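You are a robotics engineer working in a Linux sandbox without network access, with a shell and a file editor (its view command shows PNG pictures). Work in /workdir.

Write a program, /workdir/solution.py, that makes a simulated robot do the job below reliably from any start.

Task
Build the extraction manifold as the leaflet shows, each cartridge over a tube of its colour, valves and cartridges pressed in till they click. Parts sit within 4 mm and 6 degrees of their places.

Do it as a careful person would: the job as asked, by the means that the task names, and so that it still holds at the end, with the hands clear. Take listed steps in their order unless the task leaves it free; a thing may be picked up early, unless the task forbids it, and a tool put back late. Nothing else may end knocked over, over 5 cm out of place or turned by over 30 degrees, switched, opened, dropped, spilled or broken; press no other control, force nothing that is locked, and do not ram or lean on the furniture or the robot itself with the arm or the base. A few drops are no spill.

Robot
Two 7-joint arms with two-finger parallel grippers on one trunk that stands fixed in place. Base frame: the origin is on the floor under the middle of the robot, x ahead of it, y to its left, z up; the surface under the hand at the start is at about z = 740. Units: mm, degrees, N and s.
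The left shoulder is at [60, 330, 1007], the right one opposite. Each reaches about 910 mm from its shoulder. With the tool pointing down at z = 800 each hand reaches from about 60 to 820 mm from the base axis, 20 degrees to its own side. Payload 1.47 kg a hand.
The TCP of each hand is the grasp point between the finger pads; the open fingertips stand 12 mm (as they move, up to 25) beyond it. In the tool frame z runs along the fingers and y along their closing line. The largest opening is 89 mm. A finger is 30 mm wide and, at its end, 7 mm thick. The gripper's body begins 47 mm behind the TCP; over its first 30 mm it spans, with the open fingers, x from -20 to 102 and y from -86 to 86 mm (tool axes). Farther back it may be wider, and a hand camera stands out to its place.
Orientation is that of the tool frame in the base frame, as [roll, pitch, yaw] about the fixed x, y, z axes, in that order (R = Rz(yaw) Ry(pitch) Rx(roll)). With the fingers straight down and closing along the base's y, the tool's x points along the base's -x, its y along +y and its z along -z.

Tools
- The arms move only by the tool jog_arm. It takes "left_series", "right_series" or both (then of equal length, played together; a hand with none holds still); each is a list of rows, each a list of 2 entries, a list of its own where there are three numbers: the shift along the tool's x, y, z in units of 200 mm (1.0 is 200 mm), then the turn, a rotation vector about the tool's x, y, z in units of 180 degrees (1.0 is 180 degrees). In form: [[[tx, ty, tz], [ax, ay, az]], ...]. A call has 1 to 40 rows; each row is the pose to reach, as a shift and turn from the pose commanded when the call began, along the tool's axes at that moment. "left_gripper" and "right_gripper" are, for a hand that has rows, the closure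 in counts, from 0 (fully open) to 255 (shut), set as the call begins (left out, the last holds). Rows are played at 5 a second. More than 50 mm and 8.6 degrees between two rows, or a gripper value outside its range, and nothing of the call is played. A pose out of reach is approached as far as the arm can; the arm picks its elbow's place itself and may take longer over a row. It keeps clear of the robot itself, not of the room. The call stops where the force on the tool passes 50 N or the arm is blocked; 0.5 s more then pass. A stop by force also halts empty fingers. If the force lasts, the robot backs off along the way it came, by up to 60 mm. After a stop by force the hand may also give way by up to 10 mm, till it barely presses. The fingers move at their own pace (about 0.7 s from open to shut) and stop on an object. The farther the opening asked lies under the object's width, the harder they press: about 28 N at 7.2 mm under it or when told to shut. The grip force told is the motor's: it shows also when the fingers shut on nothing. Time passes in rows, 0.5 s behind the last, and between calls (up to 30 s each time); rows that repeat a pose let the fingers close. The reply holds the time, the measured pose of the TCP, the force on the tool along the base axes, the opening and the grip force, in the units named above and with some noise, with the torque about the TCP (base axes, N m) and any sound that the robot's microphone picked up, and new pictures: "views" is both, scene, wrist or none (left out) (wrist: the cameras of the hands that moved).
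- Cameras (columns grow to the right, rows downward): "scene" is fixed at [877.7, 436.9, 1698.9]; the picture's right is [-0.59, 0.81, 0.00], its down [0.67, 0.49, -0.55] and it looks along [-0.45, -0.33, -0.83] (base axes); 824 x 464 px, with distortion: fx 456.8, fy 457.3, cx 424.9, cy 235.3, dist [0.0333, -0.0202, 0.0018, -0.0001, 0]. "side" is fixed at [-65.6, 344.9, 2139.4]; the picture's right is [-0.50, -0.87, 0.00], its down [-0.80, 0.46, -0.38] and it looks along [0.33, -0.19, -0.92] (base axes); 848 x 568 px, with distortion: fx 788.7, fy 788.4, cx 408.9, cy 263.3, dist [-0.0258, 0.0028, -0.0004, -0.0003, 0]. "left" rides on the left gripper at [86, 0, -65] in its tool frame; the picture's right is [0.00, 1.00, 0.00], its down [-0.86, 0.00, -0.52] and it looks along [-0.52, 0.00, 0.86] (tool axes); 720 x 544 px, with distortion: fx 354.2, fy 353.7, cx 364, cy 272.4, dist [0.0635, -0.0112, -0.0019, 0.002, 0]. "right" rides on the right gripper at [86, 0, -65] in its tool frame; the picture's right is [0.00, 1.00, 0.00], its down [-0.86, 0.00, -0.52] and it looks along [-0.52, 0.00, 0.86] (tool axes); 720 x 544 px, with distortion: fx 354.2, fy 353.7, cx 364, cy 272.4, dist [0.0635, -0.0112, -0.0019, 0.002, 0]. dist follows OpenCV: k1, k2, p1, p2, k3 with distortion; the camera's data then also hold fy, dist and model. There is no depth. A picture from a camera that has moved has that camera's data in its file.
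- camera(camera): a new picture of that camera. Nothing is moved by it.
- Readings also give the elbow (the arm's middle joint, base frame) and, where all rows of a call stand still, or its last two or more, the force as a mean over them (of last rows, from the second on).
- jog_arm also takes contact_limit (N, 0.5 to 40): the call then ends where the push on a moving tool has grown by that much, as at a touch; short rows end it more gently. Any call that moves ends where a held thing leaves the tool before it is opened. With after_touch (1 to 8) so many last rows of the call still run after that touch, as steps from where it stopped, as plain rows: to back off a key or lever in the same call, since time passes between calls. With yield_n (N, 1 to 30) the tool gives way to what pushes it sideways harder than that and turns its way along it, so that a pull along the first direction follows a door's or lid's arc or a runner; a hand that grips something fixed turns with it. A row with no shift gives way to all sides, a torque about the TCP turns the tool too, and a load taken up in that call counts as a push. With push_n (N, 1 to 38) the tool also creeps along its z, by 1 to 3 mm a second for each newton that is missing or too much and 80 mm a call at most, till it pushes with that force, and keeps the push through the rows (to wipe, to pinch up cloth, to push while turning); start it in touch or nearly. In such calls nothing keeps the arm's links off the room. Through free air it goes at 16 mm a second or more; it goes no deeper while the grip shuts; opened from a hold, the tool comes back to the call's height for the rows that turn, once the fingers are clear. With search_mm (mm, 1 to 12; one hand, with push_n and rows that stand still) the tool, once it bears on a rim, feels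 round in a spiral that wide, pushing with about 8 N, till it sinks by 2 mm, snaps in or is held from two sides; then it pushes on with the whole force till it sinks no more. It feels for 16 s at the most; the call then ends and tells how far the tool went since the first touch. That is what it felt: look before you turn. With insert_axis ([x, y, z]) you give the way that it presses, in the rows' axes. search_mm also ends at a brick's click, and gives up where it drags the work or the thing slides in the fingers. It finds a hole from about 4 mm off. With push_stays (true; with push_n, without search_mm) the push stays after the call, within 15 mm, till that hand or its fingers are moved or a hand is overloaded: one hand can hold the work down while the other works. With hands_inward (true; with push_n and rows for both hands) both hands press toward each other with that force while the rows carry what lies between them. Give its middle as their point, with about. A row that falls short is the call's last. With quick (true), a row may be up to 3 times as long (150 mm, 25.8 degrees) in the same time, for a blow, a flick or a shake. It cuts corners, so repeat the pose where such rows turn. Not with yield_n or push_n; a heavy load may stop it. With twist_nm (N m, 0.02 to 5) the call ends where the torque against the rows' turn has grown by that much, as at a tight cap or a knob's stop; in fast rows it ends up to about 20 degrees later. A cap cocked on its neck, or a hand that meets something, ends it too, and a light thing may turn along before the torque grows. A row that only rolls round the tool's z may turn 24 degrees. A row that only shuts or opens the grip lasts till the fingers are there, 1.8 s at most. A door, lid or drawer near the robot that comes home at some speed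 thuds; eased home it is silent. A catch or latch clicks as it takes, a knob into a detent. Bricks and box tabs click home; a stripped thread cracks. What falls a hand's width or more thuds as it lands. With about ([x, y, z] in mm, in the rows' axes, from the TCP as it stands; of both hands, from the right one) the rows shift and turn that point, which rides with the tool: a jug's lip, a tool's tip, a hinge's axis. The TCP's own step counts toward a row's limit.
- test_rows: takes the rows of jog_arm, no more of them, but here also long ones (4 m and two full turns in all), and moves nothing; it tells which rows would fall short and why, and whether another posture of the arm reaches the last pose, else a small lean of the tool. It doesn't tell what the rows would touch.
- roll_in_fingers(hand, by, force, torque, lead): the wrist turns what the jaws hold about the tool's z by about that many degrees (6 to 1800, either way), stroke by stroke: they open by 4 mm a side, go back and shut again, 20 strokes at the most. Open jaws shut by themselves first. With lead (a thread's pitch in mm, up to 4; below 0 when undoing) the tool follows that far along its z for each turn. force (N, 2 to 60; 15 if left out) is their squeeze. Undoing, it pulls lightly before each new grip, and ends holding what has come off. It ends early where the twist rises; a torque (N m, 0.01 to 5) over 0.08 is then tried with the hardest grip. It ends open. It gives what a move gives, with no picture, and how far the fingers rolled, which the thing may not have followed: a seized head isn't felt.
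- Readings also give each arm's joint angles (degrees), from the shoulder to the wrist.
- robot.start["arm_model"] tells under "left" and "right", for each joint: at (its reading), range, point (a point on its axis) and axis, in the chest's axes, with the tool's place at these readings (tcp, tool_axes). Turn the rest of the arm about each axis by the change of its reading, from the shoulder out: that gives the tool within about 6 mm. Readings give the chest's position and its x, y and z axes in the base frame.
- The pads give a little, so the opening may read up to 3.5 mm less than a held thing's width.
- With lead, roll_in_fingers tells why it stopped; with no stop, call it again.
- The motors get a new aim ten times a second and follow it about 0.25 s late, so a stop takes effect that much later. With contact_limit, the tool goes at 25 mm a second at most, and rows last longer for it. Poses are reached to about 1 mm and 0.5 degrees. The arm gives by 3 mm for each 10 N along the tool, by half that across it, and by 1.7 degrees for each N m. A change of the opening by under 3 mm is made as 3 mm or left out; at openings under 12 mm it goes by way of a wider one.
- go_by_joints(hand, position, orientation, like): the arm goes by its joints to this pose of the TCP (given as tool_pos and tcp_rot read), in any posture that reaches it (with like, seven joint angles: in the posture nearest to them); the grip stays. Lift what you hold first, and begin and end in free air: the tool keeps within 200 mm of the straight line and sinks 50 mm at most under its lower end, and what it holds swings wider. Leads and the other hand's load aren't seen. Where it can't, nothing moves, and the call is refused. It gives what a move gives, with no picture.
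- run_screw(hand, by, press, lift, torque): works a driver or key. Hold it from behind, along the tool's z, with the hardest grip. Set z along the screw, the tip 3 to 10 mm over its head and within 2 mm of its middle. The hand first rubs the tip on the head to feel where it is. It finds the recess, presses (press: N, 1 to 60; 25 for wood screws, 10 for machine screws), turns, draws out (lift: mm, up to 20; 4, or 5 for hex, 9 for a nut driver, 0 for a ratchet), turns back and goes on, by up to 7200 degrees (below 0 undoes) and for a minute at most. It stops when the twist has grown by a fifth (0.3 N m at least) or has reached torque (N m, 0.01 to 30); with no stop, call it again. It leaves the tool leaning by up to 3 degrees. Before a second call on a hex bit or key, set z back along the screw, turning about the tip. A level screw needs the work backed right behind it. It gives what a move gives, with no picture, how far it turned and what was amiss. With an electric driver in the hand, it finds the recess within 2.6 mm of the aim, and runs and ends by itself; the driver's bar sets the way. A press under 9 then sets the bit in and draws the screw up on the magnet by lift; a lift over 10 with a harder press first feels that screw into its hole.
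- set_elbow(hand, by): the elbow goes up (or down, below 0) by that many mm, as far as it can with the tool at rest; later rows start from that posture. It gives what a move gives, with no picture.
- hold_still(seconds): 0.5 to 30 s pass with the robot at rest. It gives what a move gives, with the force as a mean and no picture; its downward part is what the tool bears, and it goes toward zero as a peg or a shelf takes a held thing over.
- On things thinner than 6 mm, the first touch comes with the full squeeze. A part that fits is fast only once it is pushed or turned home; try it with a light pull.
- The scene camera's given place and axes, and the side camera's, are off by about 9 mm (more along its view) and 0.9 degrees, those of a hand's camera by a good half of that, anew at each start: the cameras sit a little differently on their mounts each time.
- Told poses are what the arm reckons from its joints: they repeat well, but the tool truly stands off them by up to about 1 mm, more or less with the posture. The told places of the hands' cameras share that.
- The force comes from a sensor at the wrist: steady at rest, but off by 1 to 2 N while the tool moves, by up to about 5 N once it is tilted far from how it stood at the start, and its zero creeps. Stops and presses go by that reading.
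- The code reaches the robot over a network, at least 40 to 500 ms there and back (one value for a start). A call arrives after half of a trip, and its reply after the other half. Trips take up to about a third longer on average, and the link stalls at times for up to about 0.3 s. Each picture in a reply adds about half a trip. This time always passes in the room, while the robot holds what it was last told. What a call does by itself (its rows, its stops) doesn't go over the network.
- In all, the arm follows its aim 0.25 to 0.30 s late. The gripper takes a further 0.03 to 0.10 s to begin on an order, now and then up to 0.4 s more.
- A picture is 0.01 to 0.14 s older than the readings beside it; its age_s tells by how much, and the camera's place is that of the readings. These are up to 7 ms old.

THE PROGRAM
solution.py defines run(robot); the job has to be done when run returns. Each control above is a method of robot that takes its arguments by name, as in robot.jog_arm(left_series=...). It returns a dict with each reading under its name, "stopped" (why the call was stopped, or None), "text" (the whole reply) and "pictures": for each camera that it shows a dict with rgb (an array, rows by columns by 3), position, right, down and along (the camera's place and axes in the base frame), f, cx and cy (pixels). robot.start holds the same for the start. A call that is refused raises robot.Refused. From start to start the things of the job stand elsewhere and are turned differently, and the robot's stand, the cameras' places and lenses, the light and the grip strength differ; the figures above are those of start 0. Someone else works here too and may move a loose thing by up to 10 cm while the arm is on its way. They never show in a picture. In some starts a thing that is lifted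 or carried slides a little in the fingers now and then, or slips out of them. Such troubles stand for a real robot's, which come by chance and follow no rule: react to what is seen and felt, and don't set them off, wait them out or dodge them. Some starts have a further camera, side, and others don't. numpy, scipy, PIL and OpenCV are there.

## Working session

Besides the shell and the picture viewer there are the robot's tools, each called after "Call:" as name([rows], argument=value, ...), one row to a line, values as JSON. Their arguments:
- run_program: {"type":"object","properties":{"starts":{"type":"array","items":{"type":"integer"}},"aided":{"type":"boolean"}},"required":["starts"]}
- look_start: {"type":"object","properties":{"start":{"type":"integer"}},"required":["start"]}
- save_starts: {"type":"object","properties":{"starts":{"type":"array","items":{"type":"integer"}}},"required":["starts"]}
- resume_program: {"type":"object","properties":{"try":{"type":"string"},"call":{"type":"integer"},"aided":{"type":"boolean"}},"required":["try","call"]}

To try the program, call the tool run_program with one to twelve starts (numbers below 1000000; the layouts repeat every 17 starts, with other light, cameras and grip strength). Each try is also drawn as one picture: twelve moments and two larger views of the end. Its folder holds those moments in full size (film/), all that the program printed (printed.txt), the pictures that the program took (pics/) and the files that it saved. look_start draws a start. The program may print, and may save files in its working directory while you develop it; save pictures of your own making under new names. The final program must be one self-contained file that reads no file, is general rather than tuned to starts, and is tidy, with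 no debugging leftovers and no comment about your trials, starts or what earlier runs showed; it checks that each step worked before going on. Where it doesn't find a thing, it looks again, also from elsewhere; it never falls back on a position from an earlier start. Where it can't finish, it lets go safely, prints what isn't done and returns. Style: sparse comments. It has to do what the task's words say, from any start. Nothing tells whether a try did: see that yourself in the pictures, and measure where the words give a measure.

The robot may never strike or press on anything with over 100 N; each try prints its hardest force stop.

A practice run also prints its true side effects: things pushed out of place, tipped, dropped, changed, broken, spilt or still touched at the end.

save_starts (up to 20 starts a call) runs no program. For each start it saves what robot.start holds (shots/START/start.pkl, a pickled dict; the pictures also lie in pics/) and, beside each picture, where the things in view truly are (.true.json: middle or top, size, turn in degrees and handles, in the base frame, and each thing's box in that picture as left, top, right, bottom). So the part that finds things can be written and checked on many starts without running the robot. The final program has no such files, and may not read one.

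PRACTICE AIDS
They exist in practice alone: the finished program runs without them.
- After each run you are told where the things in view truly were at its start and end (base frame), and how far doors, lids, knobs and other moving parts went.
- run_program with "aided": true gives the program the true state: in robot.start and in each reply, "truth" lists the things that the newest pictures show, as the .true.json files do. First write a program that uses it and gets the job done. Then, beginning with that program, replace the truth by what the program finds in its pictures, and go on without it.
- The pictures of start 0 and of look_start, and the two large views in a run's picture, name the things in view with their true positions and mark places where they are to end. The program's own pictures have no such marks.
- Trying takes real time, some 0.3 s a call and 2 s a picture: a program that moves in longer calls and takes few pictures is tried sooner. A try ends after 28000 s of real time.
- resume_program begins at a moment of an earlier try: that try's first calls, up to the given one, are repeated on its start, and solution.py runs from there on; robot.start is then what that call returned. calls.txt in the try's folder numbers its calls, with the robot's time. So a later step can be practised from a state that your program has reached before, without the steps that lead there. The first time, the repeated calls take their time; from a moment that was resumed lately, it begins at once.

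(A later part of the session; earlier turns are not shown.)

View /workdir/tmp/m.png

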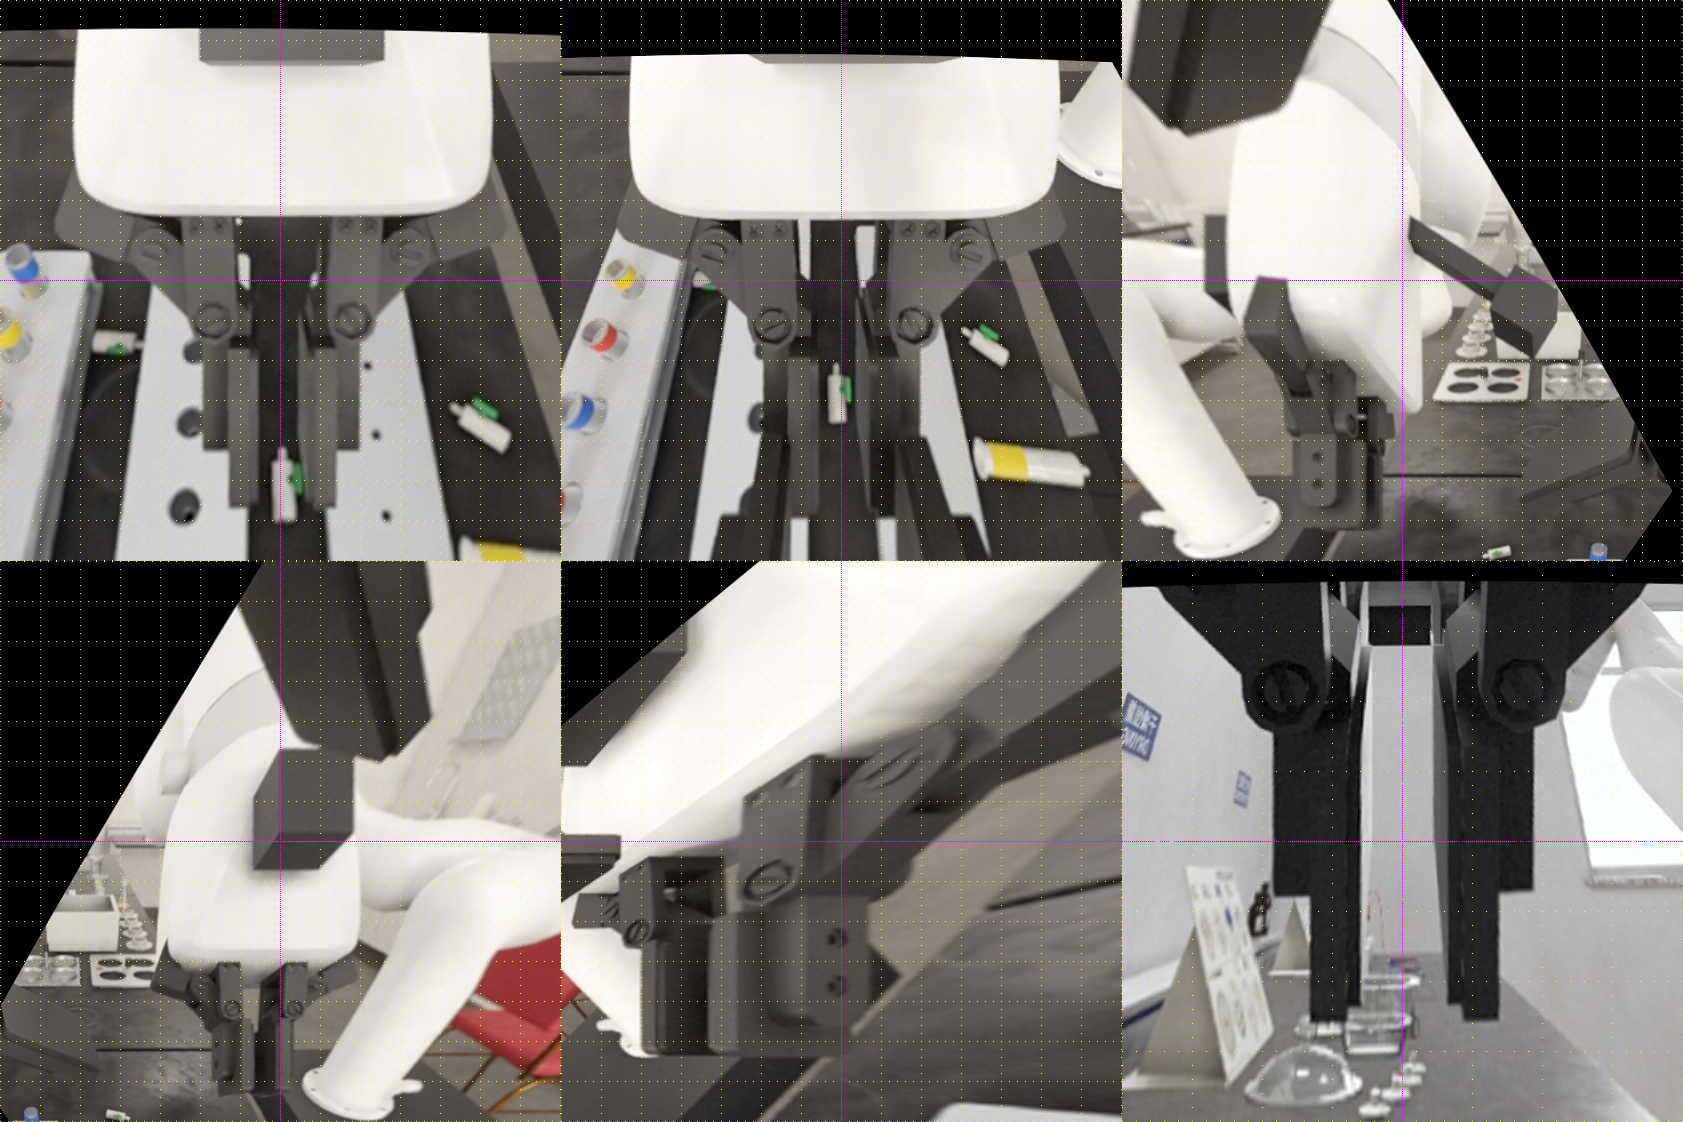

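```bash
cd /workdir; ls -la . dev runs shots | head -120
```

```text
.:
total 44
drwxr-xr-x  8 agent agent 4096 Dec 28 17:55 .
drwxr-xr-x 22 root  root  4096 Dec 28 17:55 ..
drwxr-xr-x  2 agent agent 4096 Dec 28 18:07 dev
drwxr-xr-x  2 agent agent 4096 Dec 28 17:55 pics
drwxr-xr-x 12 agent agent 4096 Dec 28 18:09 runs
drwxr-xr-x 19 agent agent 4096 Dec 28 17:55 shots
-rw-r--r--  1 agent agent 7211 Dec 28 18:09 solution.py
drwxr-xr-x  3 agent agent 4096 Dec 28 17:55 start0
drwxr-xr-x  2 agent agent 4096 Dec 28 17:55 tmp

dev:
total 40
drwxr-xr-x 2 agent agent 4096 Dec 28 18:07 .
drwxr-xr-x 8 agent agent 4096 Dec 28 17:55 ..
-rw-r--r-- 1 agent agent 2540 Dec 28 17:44 base0.py
-rw-r--r-- 1 agent agent 2376 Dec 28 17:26 cal1.py
-rw-r--r-- 1 agent agent 2816 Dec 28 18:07 kin.py
-rw-r--r-- 1 agent agent  961 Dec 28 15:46 mont.py
-rw-r--r-- 1 agent agent 2160 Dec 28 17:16 off.py
-rw-r--r-- 1 agent agent  490 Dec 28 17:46 t_common.py
-rw-r--r-- 1 agent agent  505 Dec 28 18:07 t_go.py
-rw-r--r-- 1 agent agent  227 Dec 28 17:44 truth.py

runs:
total 48
drwxr-xr-x 12 agent agent 4096 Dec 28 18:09 .
drwxr-xr-x  8 agent agent 4096 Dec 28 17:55 ..
drwxr-xr-x  2 agent agent 4096 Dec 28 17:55 002_start0
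drwxr-xr-x  2 agent agent 4096 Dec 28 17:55 003_start0
drwxr-xr-x  2 agent agent 4096 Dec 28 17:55 004_start0
drwxr-xr-x  2 agent agent 4096 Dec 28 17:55 005_start0
drwxr-xr-x  2 agent agent 4096 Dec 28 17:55 006_start0
drwxr-xr-x  4 agent agent 4096 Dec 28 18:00 007_start0
drwxr-xr-x  4 agent agent 4096 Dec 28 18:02 008_start0
drwxr-xr-x  4 agent agent 4096 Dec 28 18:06 009_start0
drwxr-xr-x  4 agent agent 4096 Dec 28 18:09 010_start0
drwxr-xr-x  4 agent agent 4096 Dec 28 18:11 011_start0

shots:
total 76
drwxr-xr-x 19 agent agent 4096 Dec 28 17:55 .
drwxr-xr-x  8 agent agent 4096 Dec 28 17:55 ..
drwxr-xr-x  3 agent agent 4096 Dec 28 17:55 0
drwxr-xr-x  3 agent agent 4096 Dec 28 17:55 1
drwxr-xr-x  3 agent agent 4096 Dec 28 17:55 10
drwxr-xr-x  3 agent agent 4096 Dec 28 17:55 11
drwxr-xr-x  3 agent agent 4096 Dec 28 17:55 12
drwxr-xr-x  3 agent agent 4096 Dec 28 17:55 13
drwxr-xr-x  3 agent agent 4096 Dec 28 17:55 14
drwxr-xr-x  3 agent agent 4096 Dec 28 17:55 15
drwxr-xr-x  3 agent agent 4096 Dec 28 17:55 16
drwxr-xr-x  3 agent agent 4096 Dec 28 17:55 2
drwxr-xr-x  3 agent agent 4096 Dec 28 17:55 3
drwxr-xr-x  3 agent agent 4096 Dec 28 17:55 4
drwxr-xr-x  3 agent agent 4096 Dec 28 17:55 5
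drwxr-xr-x  3 agent agent 4096 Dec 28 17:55 6
drwxr-xr-x  3 agent agent 4096 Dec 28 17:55 7
drwxr-xr-x  3 agent agent 4096 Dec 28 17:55 8
drwxr-xr-x  3 agent agent 4096 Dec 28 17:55 9
```

```bash
cd /workdir; cat dev/kin.py; cat dev/base0.py; cat dev/off.py; cat dev/mont.py; cat dev/truth.py
```

```text
UP = np.array([0.0, 0.0, 1.0])


def unit(v):
    v = np.asarray(v, float)
    return v / np.linalg.norm(v, axis=-1, keepdims=True)


def cross(a, b):
    return a[..., [1, 2, 0]] * b[..., [2, 0, 1]] - a[..., [2, 0, 1]] * b[..., [1, 2, 0]]


def turn(axis, degrees):
    return cv2.Rodrigues(np.asarray(axis, float) * np.radians(degrees))[0]


def rotvec(R):
    return Rotation.from_matrix(R).as_rotvec(degrees=True)


def wrap(degrees):
    return (degrees + 180.0) % 360.0 - 180.0


def heading(v):
    return np.degrees(np.arctan2(v[1], v[0]))


class Chain:
    """Kinematics of one arm."""

    def __init__(self, model, chest, side):
        self.at = np.array(model["at"])
        self.limits = np.array(model["range"])
        self.points = np.array(model["point"]) + chest
        self.axes = unit(model["axis"])
        self.tcp = np.array(model["tcp"]) + chest
        self.tool = Rotation.from_matrix(np.array(model["tool_axes"]).T).as_matrix()
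        self.shoulder = self.points[0]

    def forward(self, q):
        R, t = np.eye(3), np.zeros(3)
        points, axes = np.zeros((7, 3)), np.zeros((7, 3))
        for i in range(7):
            points[i], axes[i] = R @ self.points[i] + t, R @ self.axes[i]
            R = R @ turn(self.axes[i], q[i] - self.at[i])
            t = points[i] - R @ self.points[i]
        return R @ self.tcp + t, R @ self.tool, points, axes

    def solve(self, p, R, q, free=(0, 1, 3, 4, 5, 6)):
        q, free = np.array(q, float), list(free)
        for _ in range(30):
            at, tool, points, axes = self.forward(q)
            error = np.r_[p - at, 200 * np.radians(rotvec(R @ tool.T))]
            if np.linalg.norm(error) < 0.05:
                q[6] = wrap(q[6])
                return q
            J = np.c_[cross(axes, at - points), 200 * axes][free].T
            step = np.degrees(J.T @ np.linalg.solve(J @ J.T + 25 * np.eye(6), error))
            q[free] += step * min(1.0, 30 / np.abs(step).max())
        return None

    def margin(self, q):
        return np.minimum(q - self.limits[:, 0], self.limits[:, 1] - q).min()

    def postures(self, p, R):
        """Elbow-up joint solutions, the most upright first."""
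        wrist = p - 250 * R[:, 2] - self.shoulder
        reach = np.hypot(*wrist[:2])
        for swivel in (0, 25, -25, 50, -50):
            q = np.array([heading(wrist) * self.axes[0, 2] - swivel, (reach - 480) / 4.5, swivel,
                          np.clip(225 - reach / 4, 45, 170), 0, 70, 0])
            twist = self.forward(q)[1].T @ R
            q[6] = np.degrees(np.arctan2(twist[1, 0] - twist[0, 1], twist[0, 0] + twist[1, 1])) * \
                np.sign(self.axes[6] @ self.tool[:, 2])
            q = self.solve(p, R, q)
            if q is not None and self.margin(q) > 6 and q[3] > 28:
                yield q
import numpy as np, cv2, pickle, json, os, time
from scipy.spatial.transform import Rotation as Rot
np.set_printoptions(precision=2, suppress=True, linewidth=200)
def rot(ax, deg): return Rot.from_euler(ax, deg, degrees=True).as_matrix()
def down(yaw=0, lean=0):
    return rot('z', yaw) @ rot('y', -lean) @ np.diag([-1., 1, -1])
def frame(z, x):
    z = np.array(z, float); z /= np.linalg.norm(z); x = np.array(x, float); x -= z * (x @ z); x /= np.linalg.norm(x)
    return np.c_[x, np.cross(z, x), z]
class Arm:
    def __init__(s, robot, side):
        s.r, s.side = robot, side
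        s.take(robot.start)
    def take(s, o):
        s.last = o
        s.p = np.array(o[s.side + '_tool_pos'], float)
        s.R = Rot.from_euler('xyz', o[s.side + '_tcp_rot'], degrees=True).as_matrix()
        return o
    def say(s, tag=''):
        o = s.last; k = s.side
        extra = [l for l in o['text'].split('\n') if not l.startswith(('left_', 'right_', 'chest', 'time', 'left joints', 'right joints'))]
        print(tag, 't', o['time'], k[0], s.p, o[k + '_tcp_rot'], 'F', o[k + '_ft_force'], 'w', o[k + '_width'], o[k + '_grip_force'], [e[:150] for e in extra])
    def move(s, p=None, R=None, grip=None, step=40, hold=0, w=None, **kw):
        p = s.p if p is None else np.array(p, float)
        R = s.R if R is None else R
        if w is not None: grip = int(np.clip(round((89.5 - w) / 0.353), 0, 255))
        d = s.R.T @ (p - s.p); rv = Rot.from_matrix(s.R.T @ R).as_rotvec(degrees=True)
        n = int(max(1, np.ceil(np.linalg.norm(d) / step), np.ceil(np.linalg.norm(rv) / 8)))
        rows = [[list(d * k / n / 200), list(rv * k / n / 180)] for k in range(1, n + 1)]
        rows += [rows[-1]] * hold
        a = {s.side + '_series': rows}
        if grip is not None: a[s.side + '_gripper'] = grip
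        o = s.take(s.r.jog_arm(**a, **kw))
        if 'out of reach' in o['text']: s.say('!! want %s' % p)
        return o
    def fine(s, p, R, **kw):
        s.move(p, R, **kw); return s.move(p, R)
    def view(s, target, dist, R):
        along = R @ np.array([-0.517, 0, 0.856])
        s.move(np.array(target) - along * dist - R @ np.array([86, 0, -65.]), R, hold=1)
    def snap(s, name):
        o = s.move(views='wrist')
        pic = dict(o['pictures'][s.side]); pic['p'] = s.p; pic['R'] = s.R; pic['w'] = o[s.side + '_width']
        pic['reply'] = {k: v for k, v in o.items() if k != 'pictures'}
        cv2.imwrite(name + '.png', pic.pop('rgb')[..., ::-1]); pickle.dump(pic, open(name + '.pkl', 'wb'))
        return o
import numpy as np, cv2, pickle, json, glob
from scipy.spatial.transform import Rotation as Rot
from scipy.optimize import least_squares
from scipy import ndimage as ndi
np.set_printoptions(precision=2, suppress=True, linewidth=200)
class V:
    def __init__(s, name):
        try: d = pickle.load(open(name + '.pkl', 'rb'))
        except FileNotFoundError: d = json.load(open(name + '.json'))
        s.d = d; s.K = np.array([[d['f'], 0, d['cx']], [0, d['fy'], d['cy']], [0, 0, 1]])
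        s.im = cv2.undistort(cv2.imread(name + '.png'), s.K, np.array(d['dist']))
        s.c0 = np.array(d['position']); s.R0 = Rot.from_matrix(np.c_[d['right'], d['down'], d['along']]).as_matrix(); s.fix(np.zeros(6))
        s.g = s.im.astype(np.float32).mean(2)
    def fix(s, x):
        s.c = s.c0 + s.R0 @ x[:3]; s.R = s.R0 @ Rot.from_rotvec(x[3:6], degrees=True).as_matrix(); return s
    def pr(s, P):
        q = (np.asarray(P, float) - s.c) @ s.R @ s.K.T; return q[..., :2] / q[..., 2:]
    def ray(s, uv):
        uv = np.asarray(uv, float); return np.concatenate([uv, np.ones(uv.shape[:-1] + (1,))], -1) @ np.linalg.inv(s.K).T @ s.R.T
    def onz(s, uv, z):
        r = s.ray(uv); return s.c + r * ((z - s.c[2]) / r[..., 2:])
    def ortho(s, o, ex, ey, hx, hy, k=4, grid=10):
        X, Y = np.meshgrid(np.arange(-hx * k, hx * k + 1) / k, np.arange(-hy * k, hy * k + 1) / k)
        uv = s.pr(np.array(o) + X[..., None] * np.array(ex) + Y[..., None] * np.array(ey)).astype(np.float32)
        im = cv2.remap(s.im, uv[..., 0], uv[..., 1], cv2.INTER_CUBIC); im = (255 * (im / 255.) ** .7).astype(np.uint8)
        if grid:
            m = (np.abs(X % grid) < 1e-6) & (np.abs(Y % (grid / 5)) < 1e-6) | (np.abs(Y % grid) < 1e-6) & (np.abs(X % (grid / 5)) < 1e-6)
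            im[m] = (0, 255, 255); im[((X == 0) | (Y == 0))&((X*k+Y*k)%2==0)] = (255, 0, 255)
        return im
def tri(vs, uvs):
    A = np.zeros((3, 3)); b = np.zeros(3)
    for v, uv in zip(vs, uvs):
        r = v.ray(uv); r /= np.linalg.norm(r); M = np.eye(3) - np.outer(r, r); A += M; b += M @ v.c
    return np.linalg.solve(A, b)
def rz(a): return Rot.from_euler('z', a, degrees=True).as_matrix()
import sys,cv2,numpy as np,argparse,os
ap=argparse.ArgumentParser(); ap.add_argument('files',nargs='+'); ap.add_argument('-c',type=int,default=2); ap.add_argument('-s',type=float,default=1); ap.add_argument('-r',action='store_true'); ap.add_argument('--crop'); ap.add_argument('-o',default='tmp/m.png'); ap.add_argument('-g',type=float,default=1)
a=ap.parse_args(); ims=[]
for f in a.files:
    im=cv2.imread(f)
    if a.crop: x0,y0,x1,y1=map(int,a.crop.split(',')); im=im[y0:y1,x0:x1]
    if a.r: im=im[::-1,::-1]
    if a.g!=1: im=(255*(im/255.)**a.g).astype(np.uint8)
    im=cv2.resize(im,None,fx=a.s,fy=a.s,interpolation=cv2.INTER_CUBIC if a.s>1 else cv2.INTER_AREA)
    if ims and im.shape!=ims[0].shape: im=cv2.resize(im,ims[0].shape[1::-1])
    cv2.putText(im,os.path.basename(f)[:-4],(4,14),0,0.45,(0,255,0),1); ims.append(im)
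while len(ims)%a.c: ims.append(ims[0]*0)
cv2.imwrite(a.o,np.vstack([np.hstack(ims[k:k+a.c]) for k in range(0,len(ims),a.c)]))
import json,glob
def truth(i):
    seen={}
    for f in glob.glob(f'/workdir/shots/{i%17}/pics/*.true.json'):
        for t in json.load(open(f))['things']: seen[(t['name'],tuple(t['centre']))]=t
    return list(seen.values())
```

View /workdir/start0/pics/000_scene.png

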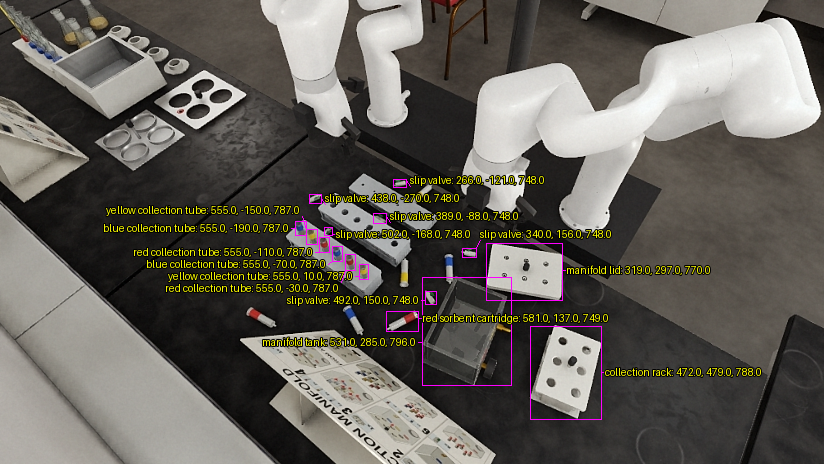

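View /workdir/start0/pics/000_side.png

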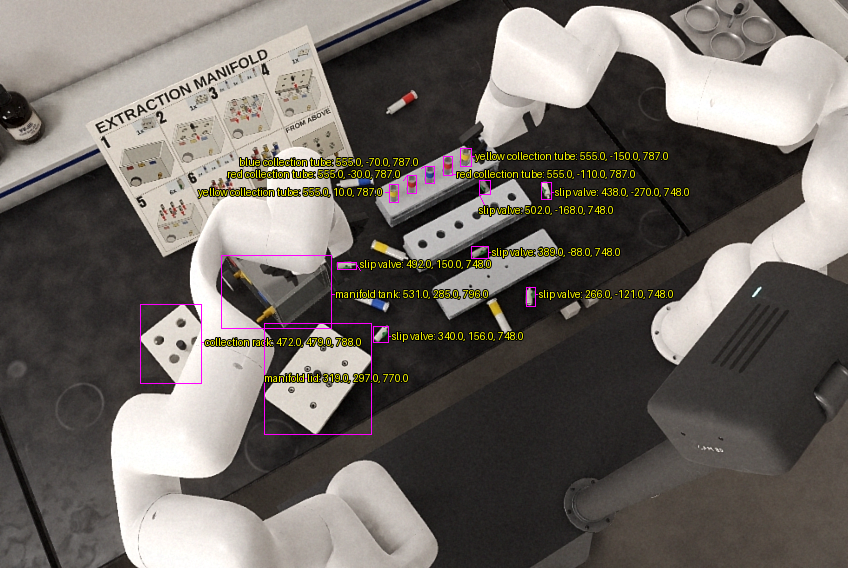

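```bash
cd /workdir; cat solution.py | tail -80; ls runs/011_start0 runs/011_start0/*/ | head -80; ls shots/3/pics; python -c "
import pickle
d=pickle.load(open('shots/3/start.pkl','rb'))
for k,v in d.items():
    if k not in('pictures','text','truth'): print(k,v)
for k,v in d['pictures'].items(): print(k,{a:(b if a!='rgb' else b.shape) for a,b in v.items()})
print(d['text'])
"
```

```text
def heading(v):
    return np.degrees(np.arctan2(v[1], v[0]))


class Chain:
    """Kinematics of one arm."""

    def __init__(self, model, chest, side):
        self.at = np.array(model["at"])
        self.limits = np.array(model["range"])
        self.points = np.array(model["point"]) + chest
        self.axes = unit(model["axis"])
        self.tcp = np.array(model["tcp"]) + chest
        self.tool = Rotation.from_matrix(np.array(model["tool_axes"]).T).as_matrix()
        self.shoulder = self.points[0]

    def forward(self, q):
        R, t = np.eye(3), np.zeros(3)
        points, axes = np.zeros((7, 3)), np.zeros((7, 3))
        for i in range(7):
            points[i], axes[i] = R @ self.points[i] + t, R @ self.axes[i]
            R = R @ turn(self.axes[i], q[i] - self.at[i])
            t = points[i] - R @ self.points[i]
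        return R @ self.tcp + t, R @ self.tool, points, axes

    def solve(self, p, R, q, free=(0, 1, 3, 4, 5, 6)):
        q, free = np.array(q, float), list(free)
        for _ in range(30):
            at, tool, points, axes = self.forward(q)
            error = np.r_[p - at, 200 * np.radians(rotvec(R @ tool.T))]
            if np.linalg.norm(error) < 0.05:
                q[6] = wrap(q[6])
                return q
            J = np.c_[cross(axes, at - points), 200 * axes][free].T
            step = np.degrees(J.T @ np.linalg.solve(J @ J.T + 25 * np.eye(6), error))
            q[free] += step * min(1.0, 30 / np.abs(step).max())
        return None

    def margin(self, q):
        return np.minimum(q - self.limits[:, 0], self.limits[:, 1] - q).min()

    def postures(self, p, R):
        """Elbow-up joint solutions, the most upright first."""
        wrist = p - 250 * R[:, 2] - self.shoulder
        reach = np.hypot(*wrist[:2])
        for swivel in (0, 25, -25, 50, -50):
            q = np.array([heading(wrist) * self.axes[0, 2] - swivel, (reach - 480) / 4.5, swivel,
                          np.clip(225 - reach / 4, 45, 170), 0, 70, 0])
            twist = self.forward(q)[1].T @ R
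            q[6] = np.degrees(np.arctan2(twist[1, 0] - twist[0, 1], twist[0, 0] + twist[1, 1])) * \
                np.sign(self.axes[6] @ self.tool[:, 2])
            q = self.solve(p, R, q)
            if q is not None and self.margin(q) > 6 and q[3] > 28:
                yield q
Rotation = Rot
def go(A, p, R, **kw):
    if not hasattr(A, 'ch'): A.ch = Chain(A.r.start['arm_model'][A.side], np.array(A.r.start['chest position']), A.side)
    q = next(A.ch.postures(np.array(p, float), R)); t0 = A.last['time']
    o = A.take(A.r.go_by_joints(hand=A.side, position=list(map(float, p)), orientation=list(Rot.from_matrix(R).as_euler('xyz', degrees=True)), like=list(q)))
    print('go', A.side, A.p - p, np.array(o[A.side + '_joint angles']) - q, round(o['time'] - t0, 1), o['stopped'])
Z = np.array([0, 0, 1.])
def tr(A, name, near):
    t = min((t for t in A.last['truth'] if name in t['name']), key=lambda t: np.linalg.norm(np.array(t['centre']) - near))
    print('   truth', t['name'], t['centre'], t['yaw'], t['tilt'], t['foot_top_z'], 'in tool', A.R.T @ (t['centre'] - A.p))
a = np.array([0, -1, -1]) / 2 ** .5; b = np.array([0, 1, -1]) / 2 ** .5
H = np.array([400, -50, 950.]); RR = frame(b, a); RL = frame(a, -b)
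TR = rot('z', -168.2); T = np.array([534.3, 270.2, 0])
def run(robot):
    L = Arm(robot, 'left'); R = Arm(robot, 'right')
    port = T + TR @ [46, 24, 0]; D = down(281.8); base = port + D @ [1.0, 0, 0]
    L.fine(base + Z * 967, D); L.move(base + Z * 950, D, step=1, contact_limit=2); L.say('touch')
    for f in (8, 16, 24, 32):
        L.move(hold=8, push_n=f, yield_n=2, push_stays=True); L.say('push %d' % f); print(L.last['left_wrist_torque'])
        if 'snap' in L.last['text']: break
    L.snap('pushed')
    L.move(L.p + Z * 5, step=1, contact_limit=4); L.say('pull')
    L.move(w=32, hold=2); L.move(port + Z * 995, D); L.snap('after')
    L.move(port + Z * 995 + D @ [8, 0, 0], grip=255, hold=2); L.move(L.p - Z * 20, step=1, contact_limit=3); L.say('top')
    L.move(hold=12, push_n=38); L.say('38'); L.move(L.p + Z * 20); L.snap('after2')
    L.view(T + Z * 900, 200, down(281.8, 20)); L.snap('side')
runs/011_start0:
after.pkl
after.png
after2.pkl
after2.png
calls.txt
film
film.png
pics
printed.txt
pushed.pkl
pushed.png
side.pkl
side.png
solution.py

runs/011_start0/film/:
00_170s.png
01_183s.png
02_183s.png
03_197s.png
04_208s.png
05_208s.png
06_219s.png
07_219s.png
08_231s.png
09_246s.png
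10_246s.png
11_255s.png

runs/011_start0/pics/:
154_left.json
154_left.png
162_left.json
162_left.png
166_left.json
166_left.png
172_left.json
172_left.png
174_left.json
174_left.png
000_left.json
000_left.png
000_left.true.json
000_right.json
000_right.png
000_right.true.json
000_scene.json
000_scene.png
000_scene.true.json
000_side.json
000_side.png
000_side.true.json
stopped None
time 0.0
left_tool_pos [374.2, 114.1, 1103.6]
left_tcp_rot [179.9, 0.0, 179.9]
left_ft_force [0.0, 0.0, 0.0]
left_wrist_torque [0.0, 0.0, 0.0]
left_width 88.8
left_grip_force 0.1
left_joint angles [51.9, -19.0, -14.1, 113.0, -4.6, 85.5, -141.2]
left_elbow [40.9, 375.0, 1301.1]
right_tool_pos [357.1, -161.1, 1118.6]
right_tcp_rot [180.0, 0.0, -180.0]
right_ft_force [0.0, 0.0, 0.0]
right_wrist_torque [0.0, 0.0, 0.0]
right_width 88.8
right_grip_force 0.0
right_joint angles [64.9, -29.1, -25.3, 116.1, -12.0, 90.5, -137.6]
right_elbow [37.9, -430.9, 1285.9]
chest position [-0.1, 0.1, 1007.0]
chest axes [[1.0, 0.0, 0.0], [0.0, 1.0, 0.0], [0.0, 0.0, 1.0]]
arm_model {'left': {'at': [51.94, -18.98, -14.13, 113.0, -4.59, 85.53, -141.15], 'range': [[-175.0, 175.0], [-116.0, 118.0], [-175.0, 175.0], [-3.0, 181.0], [-175.0, 175.0], [-95.0, 178.0], [-175.0, 175.0]], 'point': [[60.0, 330.0, 0.0], [60.0, 330.0, 0.0], [1.2, 405.0, 277.1], [41.0, 375.0, 293.6], [315.3, 161.5, 343.5], [315.3, 161.5, 343.5], [374.4, 113.9, 246.5]], 'axis': [[0.0, 0.0, -1.0], [0.7873, 0.6165, 0.0], [0.2005, -0.2561, -0.9456], [0.6212, 0.7796, -0.0794], [-0.7757, 0.6261, 0.0791], [0.6281, 0.7781, 0.0004], [0.0007, -0.001, 1.0]], 'slides': [False, False, False, False, False, False, False], 'tcp': [374.3, 114.0, 96.7], 'tool_axes': [[-1.0, 0.0012, 0.0007], [0.0012, 1.0, 0.001], [-0.0007, 0.001, -1.0]]}, 'right': {'at': [64.94, -29.05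, -25.27, 116.12, -11.97, 90.54, -137.58], 'range': [[-175.0, 175.0], [-116.0, 118.0], [-175.0, 175.0], [-3.0, 181.0], [-175.0, 175.0], [-95.0, 178.0], [-175.0, 175.0]], 'point': [[60.0, -330.0, 0.0], [60.0, -330.0, 0.0], [-0.3, -458.9, 256.1], [37.6, -430.8, 279.2], [300.8, -212.2, 358.2], [300.8, -212.2, 358.2], [357.0, -161.0, 261.3]], 'axis': [[0.0, 0.0, 1.0], [-0.9058, 0.4236, 0.0], [-0.2057, -0.4399, 0.8742], [-0.661, 0.7212, 0.2073], [0.7385, 0.6742, 0.0095], [-0.6742, 0.7385, -0.0001], [0.0001, 0.0, -1.0]], 'slides': [False, False, False, False, False, False, False], 'tcp': [357.0, -161.0, 111.5], 'tool_axes': [[-1.0, 0.0004, -0.0001], [0.0004, 1.0, 0.0], [0.0001, 0.0, -1.0]]}}
scene {'position': array([ 119.9,  759.3, 1603.3]), 'right': array([-0.8567, -0.5158,  0.    ]), 'down': array([-0.4115,  0.6835, -0.6029]), 'along': array([ 0.3109, -0.5165, -0.7978]), 'f': 444.9, 'cx': 424.9, 'cy': 235.3, 'fy': 445.4, 'dist': array([ 0.0333, -0.0202,  0.0018, -0.0001,  0.    ]), 'model': 'radial', 'age_s': 0.024, 'rgb': (464, 824, 3)}
right {'position': array([ 270.5, -160.5, 1182.6]), 'right': array([ 8.e-04,  1.e+00, -1.e-03]), 'down': array([ 8.552e-01, -1.000e-04,  5.183e-01]), 'along': array([ 0.5183, -0.0013, -0.8552]), 'f': 354.2, 'cx': 364.0, 'cy': 272.4, 'fy': 353.7, 'dist': array([ 0.0635, -0.0112, -0.0019,  0.002 ,  0.    ]), 'model': 'radial', 'age_s': 0.045, 'rgb': (544, 720, 3)}
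left {'position': array([ 288.2,  113.9, 1169.5]), 'right': array([ 1.5e-03,  1.0e+00, -1.0e-04]), 'down': array([ 0.8558, -0.0012,  0.5175]), 'along': array([ 5.175e-01, -8.000e-04, -8.558e-01]), 'f': 354.2, 'cx': 364.0, 'cy': 272.4, 'fy': 353.7, 'dist': array([ 0.0635, -0.0112, -0.0019,  0.002 ,  0.    ]), 'model': 'radial', 'age_s': 0.03, 'rgb': (544, 720, 3)}
side {'position': array([ 539.4,   11.7, 2235.2]), 'right': array([0.8856, 0.4645, 0.    ]), 'down': array([ 0.4615, -0.8799, -0.113 ]), 'along': array([-0.0525,  0.1   , -0.9936]), 'f': 719.5, 'cx': 408.9, 'cy': 263.3, 'fy': 719.2, 'dist': array([-0.0258,  0.0028, -0.0004, -0.0003,  0.    ]), 'model': 'radial', 'age_s': 0.029, 'rgb': (568, 848, 3)}
time: 0.0
left_tool_pos: [374.2, 114.1, 1103.6]
left_tcp_rot: [179.9, 0.0, 179.9]
left_ft_force: [0.0, 0.0, 0.0]
left_wrist_torque: [0.0, 0.0, 0.0]
left_width: 88.8
left_grip_force: 0.1
left_joint angles: [51.9, -19.0, -14.1, 113.0, -4.6, 85.5, -141.2]
left_elbow: [40.9, 375.0, 1301.1]
right_tool_pos: [357.1, -161.1, 1118.6]
right_tcp_rot: [180.0, 0.0, -180.0]
right_ft_force: [0.0, 0.0, 0.0]
right_wrist_torque: [0.0, 0.0, 0.0]
right_width: 88.8
right_grip_force: 0.0
right_joint angles: [64.9, -29.1, -25.3, 116.1, -12.0, 90.5, -137.6]
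right_elbow: [37.9, -430.9, 1285.9]
chest position: [-0.1, 0.1, 1007.0]
chest axes: [[1.0, 0.0, 0.0], [0.0, 1.0, 0.0], [0.0, 0.0, 1.0]]
```

```bash
cd /workdir; python dev/mont.py runs/011_start0/pushed.png runs/011_start0/after.png runs/011_start0/after2.png runs/011_start0/side.png -r -c 2 -g 0.8; cat runs/011_start0/printed.txt | cut -c1-260
```

```text
touch t 225.8 l [493.4 238.  961. ] [179.8, 0.3, 101.8] F [0.5, -0.5, 0.0] w 19.2 28.0 ["stopped in row 8 (left hand): the force on the tool changed by as much as was asked; the commanded pose now lies on the row's line, as far along as th"]
push 8 t 228.4 l [494.7 238.1 959.5] [-179.9, 0.2, 101.8] F [-0.6, -0.1, 7.3] w 19.2 28.0 []
[0.05, 0.06, 0.01]
push 16 t 231.0 l [495.7 237.5 958. ] [179.8, 0.3, 101.9] F [-1.0, 0.4, 16.0] w 19.2 27.8 []
[0.05, 0.18, 0.0]
push 24 t 233.6 l [497.6 237.7 952.5] [179.3, 0.3, 101.9] F [-0.2, 0.4, 23.3] w 19.2 27.9 ['heard: snap']
[0.09, 0.14, 0.0]
pull t 236.5 l [497.1 238.2 952.5] [179.2, 0.5, 101.8] F [1.8, -0.6, 16.5] w 19.2 28.1 []
top t 246.5 l [492.6 244.6 981.9] [-178.8, -0.3, 101.4] F [0.3, -0.3, 1.1] w 0.0 22.2 ["stopped in row 18 (left hand): the force on the tool changed by as much as was asked; the commanded pose now lies on the row's line, as far along as t"]
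38 t 249.9 l [500.7 244.3 980.4] [179.0, 0.6, 101.5] F [1.1, 2.2, 37.7] w 0.0 22.0 []
```

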